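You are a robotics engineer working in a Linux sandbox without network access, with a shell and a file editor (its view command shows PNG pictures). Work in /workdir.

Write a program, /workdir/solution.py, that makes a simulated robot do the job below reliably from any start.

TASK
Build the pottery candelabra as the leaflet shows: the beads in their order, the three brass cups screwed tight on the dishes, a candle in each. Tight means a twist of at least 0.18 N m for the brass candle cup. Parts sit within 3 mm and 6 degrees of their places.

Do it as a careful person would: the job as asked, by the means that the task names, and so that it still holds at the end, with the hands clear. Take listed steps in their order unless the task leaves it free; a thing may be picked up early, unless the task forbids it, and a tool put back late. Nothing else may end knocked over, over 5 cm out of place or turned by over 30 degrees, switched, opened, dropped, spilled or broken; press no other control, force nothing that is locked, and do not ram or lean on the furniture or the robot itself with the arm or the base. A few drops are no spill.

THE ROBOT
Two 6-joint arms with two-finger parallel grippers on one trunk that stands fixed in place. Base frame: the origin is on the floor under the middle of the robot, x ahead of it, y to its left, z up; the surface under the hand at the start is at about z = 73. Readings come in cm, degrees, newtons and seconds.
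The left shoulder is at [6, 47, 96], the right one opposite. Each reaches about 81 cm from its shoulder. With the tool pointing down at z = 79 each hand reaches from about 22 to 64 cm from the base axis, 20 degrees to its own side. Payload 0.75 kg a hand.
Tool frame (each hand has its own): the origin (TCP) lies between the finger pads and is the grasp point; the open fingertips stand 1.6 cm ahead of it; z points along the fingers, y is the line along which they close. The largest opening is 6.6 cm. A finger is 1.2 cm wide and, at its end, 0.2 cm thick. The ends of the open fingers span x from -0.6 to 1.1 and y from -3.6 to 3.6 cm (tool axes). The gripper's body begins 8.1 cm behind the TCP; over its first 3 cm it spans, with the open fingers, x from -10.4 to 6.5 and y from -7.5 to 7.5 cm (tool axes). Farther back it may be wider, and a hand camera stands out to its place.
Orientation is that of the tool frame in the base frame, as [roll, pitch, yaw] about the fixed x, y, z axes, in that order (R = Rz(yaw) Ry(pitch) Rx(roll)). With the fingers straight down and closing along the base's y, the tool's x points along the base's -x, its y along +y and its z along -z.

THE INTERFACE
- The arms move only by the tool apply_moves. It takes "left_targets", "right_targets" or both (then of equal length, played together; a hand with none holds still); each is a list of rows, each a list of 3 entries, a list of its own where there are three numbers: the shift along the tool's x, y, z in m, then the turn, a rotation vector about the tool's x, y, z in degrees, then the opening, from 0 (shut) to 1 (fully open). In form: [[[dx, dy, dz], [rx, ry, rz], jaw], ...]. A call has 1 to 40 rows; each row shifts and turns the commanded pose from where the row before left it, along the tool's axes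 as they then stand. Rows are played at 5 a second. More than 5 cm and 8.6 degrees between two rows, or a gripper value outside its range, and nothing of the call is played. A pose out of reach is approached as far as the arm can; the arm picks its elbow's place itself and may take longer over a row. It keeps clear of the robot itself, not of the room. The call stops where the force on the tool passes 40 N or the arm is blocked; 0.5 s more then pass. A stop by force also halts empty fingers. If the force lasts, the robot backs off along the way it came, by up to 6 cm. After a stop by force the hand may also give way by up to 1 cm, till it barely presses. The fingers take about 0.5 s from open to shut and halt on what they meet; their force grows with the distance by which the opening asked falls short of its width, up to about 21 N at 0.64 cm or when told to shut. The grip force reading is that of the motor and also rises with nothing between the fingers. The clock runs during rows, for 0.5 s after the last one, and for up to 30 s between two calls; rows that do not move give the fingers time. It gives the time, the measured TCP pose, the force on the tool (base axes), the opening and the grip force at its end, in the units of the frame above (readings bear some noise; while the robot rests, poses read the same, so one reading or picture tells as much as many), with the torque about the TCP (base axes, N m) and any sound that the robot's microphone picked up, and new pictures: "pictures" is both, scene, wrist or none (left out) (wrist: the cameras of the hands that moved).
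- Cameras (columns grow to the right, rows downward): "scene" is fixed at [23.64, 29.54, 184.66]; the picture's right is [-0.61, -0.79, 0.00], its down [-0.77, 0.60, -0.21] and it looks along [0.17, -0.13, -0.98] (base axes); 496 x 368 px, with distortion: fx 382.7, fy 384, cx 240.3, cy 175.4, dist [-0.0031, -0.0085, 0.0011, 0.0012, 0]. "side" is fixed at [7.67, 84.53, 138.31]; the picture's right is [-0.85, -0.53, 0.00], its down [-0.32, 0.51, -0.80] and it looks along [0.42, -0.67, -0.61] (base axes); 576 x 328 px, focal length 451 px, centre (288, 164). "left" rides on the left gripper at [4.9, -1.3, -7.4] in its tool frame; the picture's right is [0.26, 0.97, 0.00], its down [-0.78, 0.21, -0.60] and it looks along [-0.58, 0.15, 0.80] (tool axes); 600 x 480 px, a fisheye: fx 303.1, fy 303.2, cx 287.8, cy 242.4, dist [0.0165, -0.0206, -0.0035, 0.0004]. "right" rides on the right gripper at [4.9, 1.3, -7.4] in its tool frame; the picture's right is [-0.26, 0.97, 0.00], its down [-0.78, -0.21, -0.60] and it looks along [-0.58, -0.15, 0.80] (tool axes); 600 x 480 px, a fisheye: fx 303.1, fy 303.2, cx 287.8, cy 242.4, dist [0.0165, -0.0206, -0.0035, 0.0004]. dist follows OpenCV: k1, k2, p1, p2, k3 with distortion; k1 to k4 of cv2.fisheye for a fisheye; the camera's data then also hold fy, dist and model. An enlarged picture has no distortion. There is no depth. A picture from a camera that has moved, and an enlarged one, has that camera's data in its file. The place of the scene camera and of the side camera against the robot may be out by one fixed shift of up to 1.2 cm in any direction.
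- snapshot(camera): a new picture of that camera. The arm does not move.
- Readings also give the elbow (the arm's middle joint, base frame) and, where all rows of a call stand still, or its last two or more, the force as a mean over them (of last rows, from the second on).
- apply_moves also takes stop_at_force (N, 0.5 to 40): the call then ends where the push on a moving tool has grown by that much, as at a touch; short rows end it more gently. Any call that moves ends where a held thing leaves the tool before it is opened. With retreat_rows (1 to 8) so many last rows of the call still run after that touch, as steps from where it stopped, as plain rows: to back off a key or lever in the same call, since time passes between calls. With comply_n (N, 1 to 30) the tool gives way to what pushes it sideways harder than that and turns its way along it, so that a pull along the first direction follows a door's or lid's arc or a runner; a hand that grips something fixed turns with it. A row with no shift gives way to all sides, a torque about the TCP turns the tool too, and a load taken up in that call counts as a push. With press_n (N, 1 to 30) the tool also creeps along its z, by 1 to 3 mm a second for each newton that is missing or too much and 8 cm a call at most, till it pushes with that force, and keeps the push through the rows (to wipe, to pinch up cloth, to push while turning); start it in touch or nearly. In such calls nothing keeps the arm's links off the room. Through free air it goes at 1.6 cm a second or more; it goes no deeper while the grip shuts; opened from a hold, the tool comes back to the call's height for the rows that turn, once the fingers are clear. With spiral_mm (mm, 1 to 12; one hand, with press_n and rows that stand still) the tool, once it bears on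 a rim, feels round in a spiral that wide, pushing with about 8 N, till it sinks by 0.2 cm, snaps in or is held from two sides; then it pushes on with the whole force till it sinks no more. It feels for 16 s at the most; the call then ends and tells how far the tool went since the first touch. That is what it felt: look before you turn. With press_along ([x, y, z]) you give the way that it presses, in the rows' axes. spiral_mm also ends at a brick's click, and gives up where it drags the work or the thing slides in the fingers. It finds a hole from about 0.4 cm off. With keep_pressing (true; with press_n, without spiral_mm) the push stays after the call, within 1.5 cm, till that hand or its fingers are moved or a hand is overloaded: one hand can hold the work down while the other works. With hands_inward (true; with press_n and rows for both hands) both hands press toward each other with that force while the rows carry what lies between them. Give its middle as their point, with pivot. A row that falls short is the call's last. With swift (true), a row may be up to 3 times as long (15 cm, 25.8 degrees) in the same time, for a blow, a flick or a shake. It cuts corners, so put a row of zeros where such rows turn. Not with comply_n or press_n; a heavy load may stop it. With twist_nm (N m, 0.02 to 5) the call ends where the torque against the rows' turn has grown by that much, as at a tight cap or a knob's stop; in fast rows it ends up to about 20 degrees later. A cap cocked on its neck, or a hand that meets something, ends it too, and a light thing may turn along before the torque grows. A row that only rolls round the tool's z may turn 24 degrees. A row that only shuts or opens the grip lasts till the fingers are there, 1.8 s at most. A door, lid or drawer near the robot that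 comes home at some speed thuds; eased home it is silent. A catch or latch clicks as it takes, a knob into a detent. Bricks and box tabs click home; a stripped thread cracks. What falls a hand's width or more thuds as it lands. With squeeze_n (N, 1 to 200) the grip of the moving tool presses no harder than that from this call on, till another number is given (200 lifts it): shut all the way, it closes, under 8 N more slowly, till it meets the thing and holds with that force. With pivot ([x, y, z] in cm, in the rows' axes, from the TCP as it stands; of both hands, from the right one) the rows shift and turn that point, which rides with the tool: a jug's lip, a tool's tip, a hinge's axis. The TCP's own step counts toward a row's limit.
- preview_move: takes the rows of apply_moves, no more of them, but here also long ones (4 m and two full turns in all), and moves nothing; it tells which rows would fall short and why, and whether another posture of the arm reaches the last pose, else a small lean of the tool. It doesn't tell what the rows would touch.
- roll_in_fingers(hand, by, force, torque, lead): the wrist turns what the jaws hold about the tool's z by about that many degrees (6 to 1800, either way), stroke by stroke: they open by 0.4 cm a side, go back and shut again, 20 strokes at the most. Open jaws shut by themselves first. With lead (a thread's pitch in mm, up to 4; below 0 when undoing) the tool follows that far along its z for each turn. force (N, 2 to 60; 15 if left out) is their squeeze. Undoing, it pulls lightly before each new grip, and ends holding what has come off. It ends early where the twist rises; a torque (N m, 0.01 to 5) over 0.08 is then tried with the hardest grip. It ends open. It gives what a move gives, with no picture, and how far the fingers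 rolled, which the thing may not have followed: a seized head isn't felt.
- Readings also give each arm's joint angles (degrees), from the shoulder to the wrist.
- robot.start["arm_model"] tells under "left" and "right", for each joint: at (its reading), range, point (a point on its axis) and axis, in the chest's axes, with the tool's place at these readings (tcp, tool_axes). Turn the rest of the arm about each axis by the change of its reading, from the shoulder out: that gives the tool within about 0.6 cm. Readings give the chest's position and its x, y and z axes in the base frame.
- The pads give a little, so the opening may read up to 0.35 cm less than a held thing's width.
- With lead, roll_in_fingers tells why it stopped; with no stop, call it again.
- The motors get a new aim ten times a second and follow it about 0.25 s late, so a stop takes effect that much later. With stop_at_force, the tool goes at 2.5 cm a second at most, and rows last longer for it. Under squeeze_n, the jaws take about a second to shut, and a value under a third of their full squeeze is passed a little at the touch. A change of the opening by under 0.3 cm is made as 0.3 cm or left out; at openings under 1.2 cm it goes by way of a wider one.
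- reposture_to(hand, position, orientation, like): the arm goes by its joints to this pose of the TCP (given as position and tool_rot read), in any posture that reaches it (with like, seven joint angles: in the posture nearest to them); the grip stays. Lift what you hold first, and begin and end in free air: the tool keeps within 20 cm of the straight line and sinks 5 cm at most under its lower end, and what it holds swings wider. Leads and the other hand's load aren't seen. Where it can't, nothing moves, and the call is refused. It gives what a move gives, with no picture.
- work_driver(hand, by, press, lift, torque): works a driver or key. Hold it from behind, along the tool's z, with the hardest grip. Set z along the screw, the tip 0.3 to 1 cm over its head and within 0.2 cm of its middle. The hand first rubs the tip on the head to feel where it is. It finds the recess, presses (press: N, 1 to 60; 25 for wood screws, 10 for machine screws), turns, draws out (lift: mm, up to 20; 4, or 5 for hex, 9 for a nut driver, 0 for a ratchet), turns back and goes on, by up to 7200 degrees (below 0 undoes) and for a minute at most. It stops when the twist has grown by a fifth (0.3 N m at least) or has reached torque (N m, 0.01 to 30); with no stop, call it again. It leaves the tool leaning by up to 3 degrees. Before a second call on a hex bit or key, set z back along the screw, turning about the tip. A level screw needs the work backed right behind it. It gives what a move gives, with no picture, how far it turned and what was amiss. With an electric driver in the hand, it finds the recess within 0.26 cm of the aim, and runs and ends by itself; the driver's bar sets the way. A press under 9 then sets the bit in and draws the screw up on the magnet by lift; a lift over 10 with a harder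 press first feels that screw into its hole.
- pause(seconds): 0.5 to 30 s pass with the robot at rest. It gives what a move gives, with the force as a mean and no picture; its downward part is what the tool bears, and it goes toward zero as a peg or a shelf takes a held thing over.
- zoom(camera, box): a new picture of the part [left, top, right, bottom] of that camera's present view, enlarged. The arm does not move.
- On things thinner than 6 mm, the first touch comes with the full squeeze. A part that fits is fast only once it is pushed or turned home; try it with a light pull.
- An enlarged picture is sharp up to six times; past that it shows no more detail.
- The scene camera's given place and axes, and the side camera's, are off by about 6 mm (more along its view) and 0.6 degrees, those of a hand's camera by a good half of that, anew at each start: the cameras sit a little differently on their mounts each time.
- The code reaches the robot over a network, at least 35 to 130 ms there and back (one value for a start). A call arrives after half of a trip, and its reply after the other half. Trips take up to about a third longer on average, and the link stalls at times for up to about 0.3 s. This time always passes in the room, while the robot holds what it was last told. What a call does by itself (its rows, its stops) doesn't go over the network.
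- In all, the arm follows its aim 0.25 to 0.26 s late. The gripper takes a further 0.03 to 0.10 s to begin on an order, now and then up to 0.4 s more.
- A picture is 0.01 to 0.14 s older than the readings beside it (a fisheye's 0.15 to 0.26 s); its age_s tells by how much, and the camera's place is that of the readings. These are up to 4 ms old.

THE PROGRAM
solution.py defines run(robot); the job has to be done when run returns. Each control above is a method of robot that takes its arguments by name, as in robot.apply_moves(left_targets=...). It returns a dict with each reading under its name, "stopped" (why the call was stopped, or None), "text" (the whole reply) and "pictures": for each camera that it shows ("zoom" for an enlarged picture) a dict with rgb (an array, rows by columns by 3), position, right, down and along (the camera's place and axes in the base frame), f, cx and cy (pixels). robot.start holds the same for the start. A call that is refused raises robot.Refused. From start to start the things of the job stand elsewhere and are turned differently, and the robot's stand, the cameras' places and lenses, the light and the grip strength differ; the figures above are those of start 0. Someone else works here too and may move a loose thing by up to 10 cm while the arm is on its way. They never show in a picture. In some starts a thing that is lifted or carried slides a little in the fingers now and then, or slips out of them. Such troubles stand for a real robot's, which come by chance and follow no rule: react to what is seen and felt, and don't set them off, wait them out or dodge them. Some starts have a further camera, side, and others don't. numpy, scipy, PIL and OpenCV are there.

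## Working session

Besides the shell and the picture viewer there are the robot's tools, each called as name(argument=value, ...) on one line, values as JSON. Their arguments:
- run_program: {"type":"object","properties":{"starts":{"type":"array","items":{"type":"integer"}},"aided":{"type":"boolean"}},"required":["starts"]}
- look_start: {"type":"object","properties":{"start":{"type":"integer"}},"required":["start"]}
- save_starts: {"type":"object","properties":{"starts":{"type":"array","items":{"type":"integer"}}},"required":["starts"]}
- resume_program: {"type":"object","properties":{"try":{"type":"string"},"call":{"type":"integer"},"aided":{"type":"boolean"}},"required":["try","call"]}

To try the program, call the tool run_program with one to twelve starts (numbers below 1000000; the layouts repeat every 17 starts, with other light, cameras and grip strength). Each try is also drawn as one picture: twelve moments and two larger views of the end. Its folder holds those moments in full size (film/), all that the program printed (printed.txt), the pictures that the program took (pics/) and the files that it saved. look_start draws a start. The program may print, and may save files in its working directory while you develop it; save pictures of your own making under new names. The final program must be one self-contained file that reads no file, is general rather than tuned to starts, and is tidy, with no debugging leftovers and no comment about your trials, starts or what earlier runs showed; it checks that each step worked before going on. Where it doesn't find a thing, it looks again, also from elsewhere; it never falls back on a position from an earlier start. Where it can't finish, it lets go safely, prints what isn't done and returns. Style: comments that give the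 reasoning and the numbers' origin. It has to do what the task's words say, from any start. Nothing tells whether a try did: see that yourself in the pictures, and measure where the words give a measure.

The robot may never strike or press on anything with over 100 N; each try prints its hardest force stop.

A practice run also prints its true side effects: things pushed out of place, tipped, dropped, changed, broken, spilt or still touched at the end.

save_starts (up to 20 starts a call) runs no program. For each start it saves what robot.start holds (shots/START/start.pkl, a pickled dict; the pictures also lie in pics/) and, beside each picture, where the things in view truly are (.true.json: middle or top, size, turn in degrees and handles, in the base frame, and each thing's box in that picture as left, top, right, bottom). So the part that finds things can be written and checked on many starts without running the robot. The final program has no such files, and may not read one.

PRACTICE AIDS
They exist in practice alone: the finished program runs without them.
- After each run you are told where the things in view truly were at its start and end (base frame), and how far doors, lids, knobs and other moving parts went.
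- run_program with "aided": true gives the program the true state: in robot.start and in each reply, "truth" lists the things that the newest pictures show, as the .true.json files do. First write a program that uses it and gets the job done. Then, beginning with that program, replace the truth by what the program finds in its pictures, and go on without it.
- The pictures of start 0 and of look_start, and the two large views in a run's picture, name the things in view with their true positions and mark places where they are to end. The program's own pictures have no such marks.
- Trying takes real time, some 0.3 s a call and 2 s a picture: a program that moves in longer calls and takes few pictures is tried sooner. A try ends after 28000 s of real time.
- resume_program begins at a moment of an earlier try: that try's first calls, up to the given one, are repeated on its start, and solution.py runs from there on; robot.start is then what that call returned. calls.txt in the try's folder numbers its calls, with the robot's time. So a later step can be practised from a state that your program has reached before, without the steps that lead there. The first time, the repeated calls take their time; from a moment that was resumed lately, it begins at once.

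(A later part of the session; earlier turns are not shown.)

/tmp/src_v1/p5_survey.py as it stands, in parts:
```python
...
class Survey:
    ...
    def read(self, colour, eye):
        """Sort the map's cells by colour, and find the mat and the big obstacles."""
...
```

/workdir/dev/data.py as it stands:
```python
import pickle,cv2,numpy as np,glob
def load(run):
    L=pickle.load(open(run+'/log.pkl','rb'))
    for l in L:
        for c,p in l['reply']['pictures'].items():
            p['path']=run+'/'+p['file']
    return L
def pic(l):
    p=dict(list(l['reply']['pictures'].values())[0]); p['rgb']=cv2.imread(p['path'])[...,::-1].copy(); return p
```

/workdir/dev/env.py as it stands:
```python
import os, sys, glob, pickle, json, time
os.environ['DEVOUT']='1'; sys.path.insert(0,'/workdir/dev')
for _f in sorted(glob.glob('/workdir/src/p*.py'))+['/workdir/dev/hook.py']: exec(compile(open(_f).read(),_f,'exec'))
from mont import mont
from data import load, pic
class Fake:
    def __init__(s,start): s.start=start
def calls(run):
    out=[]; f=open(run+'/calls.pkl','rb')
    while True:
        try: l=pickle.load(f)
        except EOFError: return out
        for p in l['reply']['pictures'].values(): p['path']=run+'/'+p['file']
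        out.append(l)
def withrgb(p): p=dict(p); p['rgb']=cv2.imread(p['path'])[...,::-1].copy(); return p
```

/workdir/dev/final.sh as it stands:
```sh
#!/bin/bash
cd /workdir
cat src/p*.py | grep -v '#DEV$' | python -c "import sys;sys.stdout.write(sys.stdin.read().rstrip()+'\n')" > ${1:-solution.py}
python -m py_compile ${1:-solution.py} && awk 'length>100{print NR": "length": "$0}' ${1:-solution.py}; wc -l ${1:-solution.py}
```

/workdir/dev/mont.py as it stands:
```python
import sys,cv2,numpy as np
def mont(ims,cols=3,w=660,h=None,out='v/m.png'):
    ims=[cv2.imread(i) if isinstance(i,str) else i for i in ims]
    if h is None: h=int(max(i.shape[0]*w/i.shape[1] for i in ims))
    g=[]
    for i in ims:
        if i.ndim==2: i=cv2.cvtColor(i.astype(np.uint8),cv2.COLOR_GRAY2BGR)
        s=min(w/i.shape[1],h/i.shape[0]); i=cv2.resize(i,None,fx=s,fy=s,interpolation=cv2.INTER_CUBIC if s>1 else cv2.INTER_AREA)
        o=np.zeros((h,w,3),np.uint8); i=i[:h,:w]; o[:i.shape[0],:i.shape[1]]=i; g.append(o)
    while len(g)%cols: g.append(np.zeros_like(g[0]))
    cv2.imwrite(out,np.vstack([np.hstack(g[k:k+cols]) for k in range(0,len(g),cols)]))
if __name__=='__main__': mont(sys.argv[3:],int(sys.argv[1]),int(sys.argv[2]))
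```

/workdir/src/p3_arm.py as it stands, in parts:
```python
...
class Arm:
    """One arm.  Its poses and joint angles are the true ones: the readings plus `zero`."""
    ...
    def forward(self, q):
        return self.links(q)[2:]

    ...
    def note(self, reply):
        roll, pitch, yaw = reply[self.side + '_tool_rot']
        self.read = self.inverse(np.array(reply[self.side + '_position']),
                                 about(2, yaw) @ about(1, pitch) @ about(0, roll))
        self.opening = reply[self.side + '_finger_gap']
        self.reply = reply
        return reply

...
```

```bash
cd /workdir && cat > dev/t46.py <<'EOF'
exec(open('dev/env.py').read())
for s in sys.argv[1:]:
    C=calls('runs/'+s); st=C[0]['reply']; arms={h:Arm(Fake(st),h) for h in ('left','right')}; seq=[]
    def flush():
        if len(seq)>8:
            a=np.array(seq); lag=np.cumsum(a[:,0])-a[:,1]; lag-=lag[0]; k,c=np.polyfit(lag,a[:,2],1)
            print(s,'lag',lag.round(1),'\n     T ',a[:,2].round(2),'k %.3f res %.3f'%(k,np.std(a[:,2]-k*lag-c)))
        seq.clear()
    for c in C[1:]:
        r=[(k[:-8],v) for k,v in c['args'].items() if k.endswith('_targets')]
        if r and len(r[0][1])==1 and r[0][1][0][1]==[0,0,2.5]:
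            arm=arms[r[0][0]]; arm.note(c['reply']); seq.append((2.5,arm.sign*arm.read[5],-arm.forward(arm.read)[1][:,2]@c['reply'][arm.side+'_moment']))
        else: flush()
EOF
python dev/t46.py 027_start261 027_start264 027_start271 027_start266; python - <<'EOF'
exec(open('/workdir/dev/env.py').read())
C=calls('/workdir/runs/027_start261'); print(C[372]['reply']['text']); print(C[380]['reply']['text'])
EOF
```

```text
027_start261 lag [0.  0.6 0.3 0.6 0.5 0.6 0.4 0.9 0.7 0.5 0.9 1.  0.7 0.2 0.7 0.4] 
     T  [0.14 0.25 0.15 0.18 0.15 0.15 0.18 0.21 0.23 0.23 0.2  0.22 0.2  0.26 0.23 0.15] k 0.054 res 0.036
027_start261 lag [ 0.   0.1  0.2 -0.   0.2 -0.2 -0.  -0.6 -0.1  0.2  0.1  0.4  0.3 -0.2 -0.2  0.3] 
     T  [0.21 0.18 0.22 0.2  0.19 0.24 0.17 0.16 0.17 0.25 0.28 0.2  0.2  0.17 0.17 0.18] k 0.053 res 0.030
027_start261 lag [ 0.  -0.1  0.1 -0.1  0.1 -0.2 -0.2 -0.2 -0.4 -0.8 -0.9 -0.8 -0.2 -0.2 -0.4 -0.3] 
     T  [0.15 0.14 0.22 0.27 0.26 0.24 0.24 0.19 0.22 0.23 0.08 0.11 0.2  0.12 0.2  0.17] k 0.087 res 0.048
027_start261 lag [ 0.  -0.  -0.2 -0.2 -0.1 -0.2  0.3 -0.   0.4 -0.1 -0.1  0.   0.1  0.4 -0.1 -0.1] 
     T  [0.19 0.19 0.19 0.13 0.2  0.17 0.22 0.23 0.23 0.23 0.15 0.21 0.21 0.21 0.04 0.16] k 0.109 res 0.043
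027_start261 lag [ 0.   0.2  0.3  0.2  0.2  0.3 -0.   0.3 -0.2  0.2 -0.   0.2 -0.1  0.1 -0.1  0.1] 
     T  [0.22 0.15 0.2  0.2  0.16 0.14 0.16 0.16 0.06 0.09 0.01 0.09 0.11 0.06 0.13 0.08] k 0.154 res 0.052
027_start261 lag [ 0.   0.2  0.3  0.1 -0.3 -0.1  0.1  0.4  0.3  0.   0.3  0.1  0.1  0.3  0.3  0.2] 
     T  [0.22 0.22 0.17 0.16 0.19 0.15 0.22 0.29 0.22 0.22 0.18 0.18 0.19 0.2  0.13 0.17] k 0.050 res 0.035
027_start261 lag [0.  0.4 0.2 0.4 0.4 0.6 0.3 0.2 0.4 0.4 0.6 0.4 0.1 0.4 0.4 0.5] 
     T  [0.13 0.2  0.2  0.24 0.24 0.2  0.19 0.17 0.21 0.27 0.27 0.2  0.21 0.19 0.21 0.16] k 0.119 res 0.031
027_start261 lag [ 0.  -0.  -0.1 -0.2 -0.1  0.1 -0.2 -0.3 -0.2  0.1  0.2 -0.1  0.2  0.3 -0.1 -0.2] 
     T  [0.24 0.18 0.17 0.16 0.16 0.2  0.15 0.15 0.25 0.24 0.24 0.24 0.3  0.27 0.21 0.26] k 0.170 res 0.036
027_start261 lag [ 0.  -0.2 -0.5 -0.6 -0.2 -0.3 -0.4  0.3 -0.1 -0.2 -0.  -0.3 -0.1  0.   0.3  0.1] 
     T  [0.14 0.17 0.06 0.04 0.16 0.05 0.12 0.14 0.09 0.08 0.05 0.1  0.27 0.27 0.27 0.27] k 0.216 res 0.065
027_start264 lag [0.  0.1 0.2 0.  0.2 0.2 0.1 0.1 0.  0.2 0.3 0.4 0.5 0.4] 
     T  [0.27 0.22 0.22 0.21 0.15 0.19 0.19 0.13 0.16 0.21 0.25 0.32 0.25 0.31] k 0.210 res 0.044
027_start264 lag [ 0.  -0.2 -0.1 -0.3 -0.1 -0.3 -0.1 -0.3 -0.4 -0.3 -0.4 -0.2 -0.1 -0.1 -0.  -0. ] 
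     T  [0.21 0.26 0.23 0.17 0.17 0.15 0.16 0.16 0.2  0.13 0.21 0.2  0.19 0.27 0.29 0.26] k 0.171 res 0.040
027_start264 lag [ 0.   0.3  0.5  0.1  0.3  0.3  0.2  0.3  0.   0.  -0.   0.3 -0.   0.2 -0.1 -0.2] 
     T  [ 0.18  0.27  0.24  0.14  0.21  0.27  0.12  0.19  0.13  0.04  0.1   0.12 -0.04  0.14  0.03  0.06] k 0.347 res 0.058
027_start264 lag [ 0.  -0.1  0.  -0.2 -0.1 -0.4 -0.3 -0.   0.1  0.3 -0.   0.1  0.1 -0.1 -0.1 -0. ] 
     T  [0.22 0.22 0.19 0.16 0.13 0.11 0.13 0.25 0.23 0.24 0.14 0.23 0.21 0.19 0.23 0.17] k 0.187 res 0.031
027_start264 lag [ 0.  -0.3  0.1 -0.1 -0.3 -0.  -0.1 -0.3 -0.  -0.1 -0.  -0.1 -0.3  0.1  0.2 -0.3] 
     T  [0.2  0.19 0.16 0.16 0.17 0.19 0.22 0.23 0.23 0.24 0.22 0.16 0.25 0.25 0.25 0.13] k 0.053 res 0.036
027_start264 lag [ 0.  -0.   0.3  0.4  0.2  0.3  0.  -0.2  0.3  0.3  0.1  0.   0.2  0.4  0.3  0.2] 
     T  [0.19 0.18 0.18 0.18 0.16 0.18 0.17 0.12 0.16 0.2  0.22 0.25 0.22 0.23 0.22 0.16] k 0.062 res 0.030
027_start271 lag [0.  0.2 0.4 0.5 0.5 0.  0.5 0.4 0.5] 
     T  [0.14 0.22 0.23 0.26 0.22 0.27 0.26 0.3  0.34] k 0.136 res 0.045
027_start271 lag [ 0.  -0.2 -0.   0.1  0.1 -0.1  0.  -0.2 -0.4  0.1  0.1  0.1] 
     T  [0.2  0.23 0.27 0.25 0.25 0.2  0.16 0.21 0.14 0.3  0.3  0.29] k 0.220 res 0.036
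027_start266 lag [ 0.   0.2 -0.  -0.   0.2 -0.3 -0.1  0.2  0.3  0.1  0.7  0.2] 
     T  [0.17 0.2  0.24 0.24 0.21 0.21 0.2  0.24 0.27 0.26 0.3  0.35] k 0.119 res 0.039
time_s: 709.4
left_position: [24.3, 19.92, 84.93]
left_tool_rot: [-179.4, -3.2, 1.5]
left_wrist_force: [0.6, 0.7, 0.1]
left_moment: [-0.01, 0.0, -0.13]
left_finger_gap: 2.76
left_grasp_force: 20.6
left_joint angles: [57.8, 7.8, 0.0, 124.2, -4.2, 47.0, -117.9]
left_elbow: [11.3, 38.62, 124.89]
right_position: [10.84, -19.03, 103.0]
right_tool_rot: [179.5, 2.9, -98.0]
right_wrist_force: [-0.1, -0.2, 0.4]
right_moment: [0.0, -0.02, -0.01]
right_finger_gap: 6.6
right_grasp_force: 0.0
right_joint angles: [79.8, -15.7, 0.0, 112.5, 0.6, 80.4, -2.3]
right_elbow: [5.6, -49.4, 126.5]
left joints allow a turn about the tool's z of: [50.0, -290.0]
chest position: [0.01, -0.02, 96.01]
chest axes: [[1.0, 0.0, 0.0], [0.0, 1.0, 0.0], [0.0, 0.0, 1.0]]
stopped in row 23 (left hand): the torque grew by the amount asked; the commanded pose is now the measured one
time_s: 715.5
left_position: [24.31, 19.91, 84.95]
left_tool_rot: [-178.5, -2.7, -16.7]
left_wrist_force: [0.1, -1.0, -0.3]
left_moment: [-0.02, -0.01, 0.21]
left_finger_gap: 2.73
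left_grasp_force: 19.8
left_joint angles: [57.7, 7.8, 0.0, 124.1, -4.0, 47.1, -136.3]
left_elbow: [11.3, 38.62, 124.89]
right_position: [10.84, -19.03, 103.0]
right_tool_rot: [179.5, 2.9, -98.0]
right_wrist_force: [-1.0, 0.5, 0.5]
right_moment: [0.02, 0.02, 0.01]
right_finger_gap: 6.6
right_grasp_force: 0.0
right_joint angles: [79.8, -15.7, 0.0, 112.5, 0.6, 80.4, -2.3]
right_elbow: [5.6, -49.4, 126.5]
left joints allow a turn about the tool's z of: [30.0, -310.0]
chest position: [0.01, -0.02, 96.01]
chest axes: [[1.0, 0.0, 0.0], [0.0, 1.0, 0.0], [0.0, 0.0, 1.0]]
```

```bash
cd /workdir && ls src dev | head -120 && bash dev/final.sh /tmp/final.py && python dev/lint.py /tmp/final.py; wc -l /tmp/final.py; ls runs | tail -15
```

```text
dev:
cal.pkl
crop.py
data.py
e1.py
e10.py
e2.py
e3.py
e4.py
e5.py
e6.py
e7.py
e8.py
e9.py
env.py
exp_common.py
final.sh
hook.py
lagdata.py
lib0.py
lint.py
loc.pkl
mk.sh
mont.py
mosaics.pkl
obs.pkl
refine.py
replay.py
shapefit.py
src_022
src_024
src_025
src_027
sub.py
sv_1.pkl
sv_14.pkl
sv_16.pkl
sv_17.pkl
sv_206.pkl
sv_207.pkl
sv_212.pkl
sv_213.pkl
sv_214.pkl
sv_215.pkl
sv_216.pkl
sv_217.pkl
sv_218.pkl
sv_219.pkl
sv_22.pkl
sv_220.pkl
sv_26.pkl
sv_29.pkl
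sv_30.pkl
sv_32.pkl
sv_7.pkl
sv_8.pkl
t1.py
t10.py
t11.py
t12.py
t13.py
t14.py
t15.py
t16.py
t17.py
t18.py
t19.py
t2.py
t20.py
t21.py
t22.py
t23.py
t24.py
t25.py
t26.py
t27.py
t28.py
t29.py
t3.py
t30.py
t31.py
t32.py
t32_0.pkl
t32_1.pkl
t33.py
t34.py
t35.py
t36.py
t37.py
t38.py
t4.py
t40.py
t41.py
t42.py
t43.py
t44.py
t45.py
t46.py
t5.py
t6.py
t7.py
t8.py
t9.py
top.pkl
vis0.py
x1.py
x2.py
x3.py
x4.py

src:
p1_geometry.py
p2_outline.py
p3_arm.py
p4_base.py
p5_survey.py
p6_room.py
p7_plan.py
p8_job.py
2089 /tmp/final.py
unused globals set()
undefined top self
undefined top index
unused in hides {'eye'}
unused attrs set()
2089 /tmp/final.py
026_start210
026_start218
026_start229
027_start258
027_start260
027_start261
027_start262
027_start264
027_start265
027_start266
027_start267
027_start268
027_start269
027_start270
027_start271
```

```bash
cd /workdir && sed -n 1,420p /tmp/final.py
```

```text
"""Build the pottery candelabra: thread the beads and dishes, screw on the cups, set the candles.

Lengths are in cm and angles in degrees.  A pose is a pair (position, rotation matrix).
"""
from functools import partial
from itertools import product

import cv2
import numpy as np

UP = np.array([0.0, 0.0, 1.0])


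class Trouble(Exception):
    """A step did not work; the message says which."""


# ------------------------------------------------------------------------------------ geometry

def unit(v):
    v = np.asarray(v, float)
    return v / np.maximum(np.linalg.norm(v, axis=-1, keepdims=True), 1e-12)


def norm(v):
    return np.linalg.norm(v, axis=-1)


def angle(a, b):
    return np.degrees(np.arccos(np.clip((unit(a) * unit(b)).sum(-1), -1, 1)))


def turn(vector):
    """Rotation matrix of a rotation vector."""
    return cv2.Rodrigues(np.radians(np.array(vector, float)))[0]


def turn_vector(R):
    """Rotation vector of a rotation matrix, exact for small angles too."""
    skew = np.array([R[2, 1] - R[1, 2], R[0, 2] - R[2, 0], R[1, 0] - R[0, 1]]) / 2
    return unit(skew) * np.degrees(np.arctan2(norm(skew), (np.trace(R) - 1) / 2))


def about(axis, degrees):
    """Rotation matrices about the x (0), y (1) or z (2) axis, for one angle or many."""
    a = np.radians(degrees)
    i, j = (axis + 1) % 3, (axis + 2) % 3
    R = np.zeros(np.shape(a) + (3, 3))
    R[..., axis, axis] = 1
    R[..., i, i] = R[..., j, j] = np.cos(a)
    R[..., j, i], R[..., i, j] = np.sin(a), -np.sin(a)
    return R


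def frame(z):
    """Some rotation matrix whose third column lies along z."""
    z = unit(z)
    y = unit(np.cross(z, np.eye(3)[np.abs(z).argmin()]))
    return np.c_[np.cross(y, z), y, z]


def swing(a, b):
    """The shortest rotation that takes direction a to direction b."""
    return turn(unit(np.cross(a, b)) * angle(a, b))


def across(v, axis):
    """The part of v at right angles to the unit vector axis."""
    return v - (v @ axis) * axis


# -------------------------------------------------------------------------------------- shapes

CIRCLE = about(2, np.arange(64) * 360 / 64)[:, :, 0]


def silhouette(cloud, eye, axis=None):
    """The points of a convex cloud that form its outline as seen from eye."""
    X = (cloud - eye) @ frame(cloud.mean(0) - eye if axis is None else axis)
    flat = (1000 * X[:, :2] / np.maximum(X[:, 2:], 0.05)).astype(np.float32)
    return cloud[cv2.convexHull(flat, returnPoints=False)[:, 0]]


def resample(loop, step):
    """Evenly spaced points on a closed loop, and the loop's direction at each."""
    closed = np.vstack([loop, loop[:1]])
    way = np.r_[0, np.cumsum(norm(np.diff(closed, axis=0)))]
    s = np.arange(step / 2, way[-1], step)

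    def at(t):
        return np.stack([np.interp(t % way[-1], way, closed[:, k]) for k in range(3)], -1)
    return at(s), unit(at(s + 0.3 * step) - at(s - 0.3 * step))


class Convex:
    """A convex body, given by its corners, of which only the silhouette is used."""

    def __init__(self, cloud, axis=None):
        self.cloud, self.axis = np.array(cloud, float), axis

    def loops(self, eye):
        return [silhouette(self.cloud, eye, self.axis)]

    def hides(self, points, eye):
        return np.zeros(len(points), bool)


class Turned:
    """A body of revolution about z: its outer profile upward and its inner one downward, as
    (radius, z), and the sharp rings that show as edges in a picture."""

    def __init__(self, outer, inner, rings):
        outer = np.array(outer, float)
        self.radius, self.half = outer[:, 0].max(), np.abs(outer[:, 1]).max()
        self.outer = outer
        self.cloud = np.vstack([CIRCLE * r + UP * z for r, z in outer])
        self.rings = [CIRCLE * r + UP * z for r, z in rings]
        # The cross-section as a picture of 0.01 cm cells, to look up what is solid.
        self.section = np.zeros((int(self.half * 200) + 3, int(self.radius * 100) + 3), np.uint8)
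        polygon = (np.vstack([outer, inner]) + [0, self.half + 0.01]) * 100
        cv2.fillPoly(self.section, [np.round(polygon).astype(np.int32)], 1)

    def loops(self, eye):
        return [silhouette(self.cloud, eye)] + self.rings

    def hides(self, points, eye):
        """Which points have this body between them and the eye."""
        d = unit(eye - points)
        a = np.maximum((d[:, :2] ** 2).sum(1), 1e-9)
        nearest = -(points[:, :2] * d[:, :2]).sum(1) / a
        chord = nearest ** 2 - ((points[:, :2] ** 2).sum(1) - self.radius ** 2) / a
        root = np.sqrt(np.maximum(chord, 0))
        ends = (np.array([[-self.half], [self.half]]) - points[:, 2]) / (d[:, 2] + 1e-9)
        first = np.maximum(np.maximum(nearest - root, ends.min(0)), 0.06)
        last = np.minimum(np.minimum(nearest + root, ends.max(0)), norm(eye - points))
        k = np.flatnonzero((chord > 0) & (last > first))
        t = first[k, None] + (last - first)[k, None] * np.linspace(0.02, 0.98, 20)
        X = points[k, None] + d[k, None] * t[..., None]
        row = ((X[..., 2] + self.half) * 100 + 1.5).astype(int)
        column = (norm(X[..., :2]) * 100 + 0.5).astype(int)
        hidden = np.zeros(len(points), bool)
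        hidden[k] = self.section[np.clip(row, 0, self.section.shape[0] - 1),
                                 np.minimum(column, self.section.shape[1] - 1)].any(1)
        return hidden


# The sizes below were measured on enlarged pictures of the parts.  z is from a part's middle.
BORE, CHAMFER, ROD_RADIUS = 0.47, 0.125, 0.39


def bead(radii, heights, rings=()):
    """A bead from the upper half of its profile; the lower half mirrors it."""
    upper = list(zip(radii, heights))
    top = heights[-1]
    mouth = [(BORE + CHAMFER, top), (BORE, top - CHAMFER)]
    rings = mouth + list(rings)

    def mirrored(profile):
        return [(r, -z) for r, z in profile[::-1]]
    return Turned(mirrored(upper) + upper, mouth + mirrored(mouth), rings + mirrored(rings))


def candle(foot):
    """A candle from the lower end of its profile, with its wick as one more edge."""
    shape = Turned(foot + [(1.0, 2.8), (0.13, 3.4)], [(0, 3.4), (0, foot[0][1])], [(1.0, 2.8)])
    shape.rings.append(np.outer([3.4, 4.05], UP))
    return shape


QUARTER = np.linspace(0, 1, 7)
SHAPES = {
    'diamond': bead([2.1, 1.2], [0.4, 1.2], [(2.1, 0.4), (1.2, 1.2)]),
    'ball': bead(np.sqrt(1.9 ** 2 - (1.9 ** 2 - 1.1 ** 2) * QUARTER ** 2), 1.6 * QUARTER),
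    'barrel': bead(1.65 - 0.47 * QUARTER ** 2, 2.5 * QUARTER, [(1.18, 2.5)]),
    'disc': bead(2.17 + 0.33 * np.cos(QUARTER * np.pi / 2),
                 0.37 + 0.33 * np.sin(QUARTER * np.pi / 2)),
    'dish': Turned([(2.3, -0.65), (2.79, -0.29), (2.9, 0.58), (2.83, 0.65)],
                   [(2.68, 0.65), (2.6, 0.61), (2.1, -0.15), (BORE, -0.15), (BORE, -0.52),
                    (BORE + CHAMFER, -0.65)],
                   [(2.6, 0.61), (2.1, -0.15), (BORE, -0.15), (BORE, -0.52),
                    (BORE + CHAMFER, -0.65)]),
    'cup': Turned([(1.08, -1.48), (1.36, -1.2), (1.36, 1.48)],
                  [(1.16, 1.48), (1.04, 1.1), (1.04, -0.2), (0.4, -0.2), (0.4, -1.48)],
                  [(1.36, 1.48), (1.15, 1.48), (0.4, -0.2), (1.08, -1.48), (0.4, -1.48)]),
    'candle': candle([(0.88, -3.4), (1.0, -3.27)]),
}
# What shows of a part in its place: a candle's foot is hidden in its cup.
MOUNTED = SHAPES | {'candle': candle([(1.0, -1.72)])}

# How much higher the next part's foot sits than this one's: cups and candles sit in a hollow.
RISE = {kind: 2 * shape.half for kind, shape in SHAPES.items()} | {'dish': 0.5, 'cup': 1.28}

# The base's own frame: the origin is at the middle rod's foot and x points to the round end.
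PLATE_THICKNESS, PLATE_HALF_WIDTH = 1.83, 4.38
ROD_X = (-10.0, 0.0, 10.0)
ROD_LENGTH = (8.35, 10.95, 8.35)


def plate():
    """The base's plate: one end is a half circle, the other has rounded corners."""
    w, corner = PLATE_HALF_WIDTH, 2.15
    arcs = ((14.29 - w, 0, w, -90, 90, 13), (corner - 14.18, w - corner, corner, 90, 180, 7),
            (corner - 14.18, corner - w, corner, 180, 270, 7))
    edge = ((0.3, 0), (0.09, -0.09), (0, -0.3), (0, 0.25 - PLATE_THICKNESS),
            (0.25, -PLATE_THICKNESS))
    return Convex(np.vstack([about(2, np.linspace(a0, a1, n))[:, :, 0] * (r - inset) + [x, y, z]
                             for inset, z in edge for x, y, r, a0, a1, n in arcs]), -UP)


def rod(length):
    h, tip = length / 2, ROD_RADIUS - 0.09
    return Turned([(ROD_RADIUS, -h), (ROD_RADIUS, h - 0.09), (tip, h)], [(0, h), (0, -h)],
                  [(tip, h)])


def alone(shape):
    """A model is a list of (shape, offset) that move as one."""
    return [(shape, np.zeros(3))]


BARE_BASE = alone(plate()) + [(rod(h), np.array([x, 0, h / 2])) for x, h in zip(ROD_X, ROD_LENGTH)]

# Sections of a finger in the tool's frame: z, least and greatest x, and least and greatest y
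# counted from half the opening.  They were measured in the hand cameras' pictures.
FINGER = ((1.66, -0.2, 0.79, 0.0, 0.19), (-2.96, -1.8, 1.73, 0.43, 2.19),
          (-4.3, -2.7, 2.9, 0.5, 2.8), (-7.0, -3.0, 3.0, 0.7, 3.0))
FULL_OPENING = 6.6


def fingers(opening, sections=FINGER):
    return [(Convex([(x, side * (opening / 2 + y), z) for z, x0, x1, y0, y1 in sections
                     for x in (x0, x1) for y in (y0, y1)]), np.zeros(3)) for side in (1, -1)]


# ---------------------------------------------------------------- fitting outlines to pictures

BURNT = 0.35                         # what an edge counts where the picture is too bright for it
UNSEEN = 38                          # a weak edge, assumed wherever a picture shows nothing


class View:
    """A picture together with the place of its camera (axes: right, down, along as rows)."""

    def __init__(self, picture, eye, axes):
        self.rgb, self.eye, self.axes = picture['rgb'], eye, axes
        self.focal = np.array([picture['f'], picture.get('fy', picture['f'])])
        self.centre = np.array([picture['cx'], picture['cy']]) - 0.5   # to pixel indices
        self.fisheye = picture['dist'] if picture.get('model') == 'fisheye' else None
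        self.smooth = cv2.GaussianBlur(self.rgb.astype(np.float32), (0, 0), 0.7)
        self.mask = np.zeros(self.rgb.shape[:2], np.uint8)             # 1 where nothing counts
        if self.fisheye is not None:
            self.mask += 1
            cv2.circle(self.mask, tuple(int(c) for c in self.centre), 310, 0, -1)  # lit circle
        self.burnt = cv2.erode((self.rgb[..., 1] > 244).astype(np.uint8), np.ones((3, 3)))
        self.edge_maps = None

    def project(self, points):
        X = (points - self.eye) @ self.axes.T
        if self.fisheye is None:
            return self.centre + self.focal * X[..., :2] / np.maximum(X[..., 2:], 1e-3)
        r = np.maximum(norm(X[..., :2]), 1e-9)[..., None]
        theta = np.arctan2(r, X[..., 2:])
        bend = np.polyval(np.r_[self.fisheye[::-1], 1], np.minimum(theta, 1.3) ** 2)
        return self.centre + self.focal * X[..., :2] / r * theta * bend

    def shows(self, pixels):
        height, width = self.mask.shape
        u, v = pixels[..., 0].astype(int), pixels[..., 1].astype(int)
        inside = (u > 2) & (v > 2) & (u < width - 3) & (v < height - 3)
        return inside & (self.mask[np.clip(v, 0, height - 1), np.clip(u, 0, width - 1)] == 0)

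    def region(self, model, p, R, grow=0):
        """The pixels that a model covers, as a picture of 0 and 1."""
        covered = np.zeros_like(self.mask)
        for shape, offset in model:
            cloud = (shape.cloud + offset) @ R.T + p
            # The outline of what lies behind a fisheye would run right round its picture.
            if ((cloud - self.eye) @ self.axes[2]).max() > 0:
                pixels = self.project(resample(silhouette(cloud, self.eye), 0.2)[0])
                cv2.fillPoly(covered, [np.round(np.clip(pixels, -3000, 3000)).astype(np.int32)], 1)
        disc = cv2.getStructuringElement(cv2.MORPH_ELLIPSE, (2 * abs(grow) + 1,) * 2)
        return (cv2.dilate if grow > 0 else cv2.erode)(covered, disc)

    def cover(self, model, p, R, grow=4):
        """Leave out what lies behind this model."""
        self.mask |= self.region(model, p, R, grow)

    def edges(self):
        """For each of eight directions, how much of an edge there is at each pixel (0 to 255)."""
        if self.edge_maps is None:
            image = cv2.GaussianBlur(self.smooth, (0, 0), 1.2)
            level = 4 * (cv2.GaussianBlur(self.smooth, (0, 0), 5) + 25)
            gx, gy = (cv2.Sobel(image, cv2.CV_32F, i, 1 - i) / level for i in (1, 0))
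            slopes = [norm(gx * np.float32(np.cos(a)) + gy * np.float32(np.sin(a)))
                      for a in np.arange(8) * np.pi / 8]
            self.edge_maps = np.empty((8,) + self.mask.shape, np.uint8)
            for k in range(8):
                edge = np.maximum(slopes[k] - slopes[k - 4], 0)
                edge = cv2.dilate(255 * edge / (edge + 0.08), np.ones((3, 3)))
                edge = cv2.GaussianBlur(edge, (0, 0), 1.5)
                self.edge_maps[k] = np.where(self.mask, UNSEEN, edge.round())
        return self.edge_maps


def contour(model, eye, step):
    """Visible points on a model's edges, and the edges' directions there."""
    points, tangents, owners = [], [], []
    for i, (shape, offset) in enumerate(model):
        for j, loop in enumerate(shape.loops(eye - offset)):
            P, T = resample(loop, step)
            seen = ~shape.hides(P, eye - offset) if j else np.ones(len(P), bool)
            points.append(P[seen] + offset)
            tangents.append(T[seen])
            owners.append(np.full(seen.sum(), i))
    P, T, owner = np.vstack(points), np.vstack(tangents), np.concatenate(owners)
    seen = np.ones(len(P), bool)
    if len(model) > 1:
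        for i, (shape, offset) in enumerate(model):
            seen &= ~(shape.hides(P - offset, eye - offset) & (owner != i))
    return P[seen], T[seen]


def nearest_edges(view, pixels, normals, reach):
    """Along each normal, the signed way to the best edge nearby and its strength (0 to 1)."""
    half = int(np.ceil(2.5 * reach)) + 2
    way = np.arange(-half, half + 1.0)
    beside = (normals[:, ::-1] * [1, -1])[:, None, None] * np.array([-1.5, 0, 1.5])[:, None]
    grid = pixels[:, None, None] + normals[:, None, None] * way[:, None, None] + beside
    grid = grid.astype(np.float32).reshape(len(pixels), -1, 2)
    colour = cv2.remap(view.smooth, grid[..., 0], grid[..., 1], cv2.INTER_LINEAR,
                       borderMode=cv2.BORDER_REPLICATE).reshape(len(pixels), -1, 3, 3).mean(2)
    # Contrast relative to the local colour, so that light and shade count alike.
    slope = norm((colour[:, 2:] - colour[:, :-2]) / (colour.mean(1, keepdims=True) + 25))
    before, here, after = slope[:, :-2], slope[:, 1:-1], slope[:, 2:]
    peak = (here >= before) & (here > after)
    shift = way[2:-2] + peak * 0.5 * (before - after) / np.minimum(before - 2 * here + after, -1e-9)
    strength = peak * here ** 2 / (here ** 2 + 0.07 ** 2)     # grain gives well under 0.07
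    best = (strength * (1 + here) * np.exp(-0.5 * (shift / reach) ** 2)).argmax(1)
    rows = np.arange(len(pixels))
    return shift[rows, best], strength[rows, best]


def belief(shift, tilt, R=np.eye(3)):
    """Inverse covariance of a pose from its spreads along and about the axes of R."""
    spreads = np.r_[np.ones(3) * shift, np.ones(3) * tilt]
    axes = np.kron(np.eye(2), R)
    return axes @ np.diag(1 / spreads ** 2) @ axes.T


class Fit:
    """The pose at which a model's edges lie on those of a picture.

    It starts at `start`, looks for edges within ever fewer pixels (`reaches`), and is held
    to the pose `expected` by the inverse covariance `weight`.  score is the share of the
    model's visible edge that was found, and info the inverse covariance that the picture gave.
    """

    def __init__(self, view, model, start, weight, reaches=(8, 5, 3, 2, 1.5), expected=None,
                 step=0.2):
        (p, R), (p0, R0) = start, expected or start
        self.p, self.R, self.score, self.length = p, R, 0.0, 0.0
        for reach in reaches:
            P, T = contour(model, (view.eye - p) @ R, step)
            X = P @ R.T + p
            pixels = view.project(X)
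            seen = view.shows(pixels)
            if seen.sum() < 8:
                return
            X, T, pixels = X[seen], T[seen] @ R.T, pixels[seen]
            motion = (view.project(X[:, None] + 0.01 * np.eye(3)) - pixels[:, None]) / 0.01
            normals = unit((T[:, None] @ motion)[:, 0])[:, ::-1] * [1, -1]
            misses, strength = nearest_edges(view, pixels, normals, reach)
            pull = (motion @ normals[..., None])[..., 0]
            J = np.c_[pull, np.radians(np.cross(X - p, pull))]
            back, change = np.r_[p0 - p, turn_vector(R0 @ R.T)], np.zeros(6)
            # An edge errs alike over some 2 cm of its length, by about a third of the reach.
            worth = step / 2 / (reach / 3) ** 2
            for scale in reach * np.array([1, 0.6, 0.4]):     # stray edges count less and less
                trust = strength / (1 + ((misses - J @ change) / scale) ** 2) ** 2 * worth
                self.info = (J.T * trust) @ J
                change = np.linalg.solve(self.info + weight, (J.T * trust) @ misses + weight @ back)
            p, R = p + change[:3], turn(change[3:]) @ R
        # Where the picture is burnt out to white no edge can show, which tells nothing either way.
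        self.found = np.maximum(strength * np.exp(-0.5 * (misses - J @ change) ** 2),
                                BURNT * view.burnt[tuple(pixels.round().astype(int).T[::-1])])
        self.p, self.R, self.pixels = p, R, pixels
        self.score, self.length = self.found.mean(), len(pixels) * step

    def plain_share(self):
        """The score with edges that fall together in the picture counted once, and how many
        points then count."""
        if not self.length:
            return 0.0, 0.0
        counts = 1 / np.exp(-0.5 * (norm(self.pixels[:, None] - self.pixels) / 1.5) ** 2).sum(1)
        return self.found @ counts / counts.sum(), counts.sum()

    def merit(self):
        """For comparing fits of a part that lie differently: a longer outline proves more."""
        share, count = self.plain_share()
        return share * count ** 0.25


def search(view, model, p, R, radius, count=2, step=0.25):
    """The best few places for a model within `radius` pixels of p, at the same distance."""
    radius = 2 * min(int(radius) // 2, 100)
    P, T = contour(model, (view.eye - p) @ R, step)
    X = P @ R.T + p
    pixels = view.project(X)
    run = view.project(X + T @ R.T * 0.01) - pixels
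    bins = np.round(np.arctan2(run[:, 1], run[:, 0]) * 8 / np.pi + 4).astype(int) % 8
    beyond = np.maximum(-pixels, pixels - view.mask.shape[::-1]).max(1)    # the picture's border
    near = beyond < 190
    pad = radius + 2 + int(beyond[near].max(initial=0))
    edges = np.pad(view.edges(), ((0, 0), (pad, pad), (pad, pad)), constant_values=UNSEEN)
    votes = np.zeros((radius + 1, radius + 1), np.int32)
    for (u, v), k in zip(np.round(pixels[near]).astype(int) + pad, bins[near]):
        votes += edges[k, v - radius:v + radius + 1:2, u - radius:u + radius + 1:2]
    places = []
    for _ in range(count):
        v, u = np.unravel_index(votes.argmax(), votes.shape)
```

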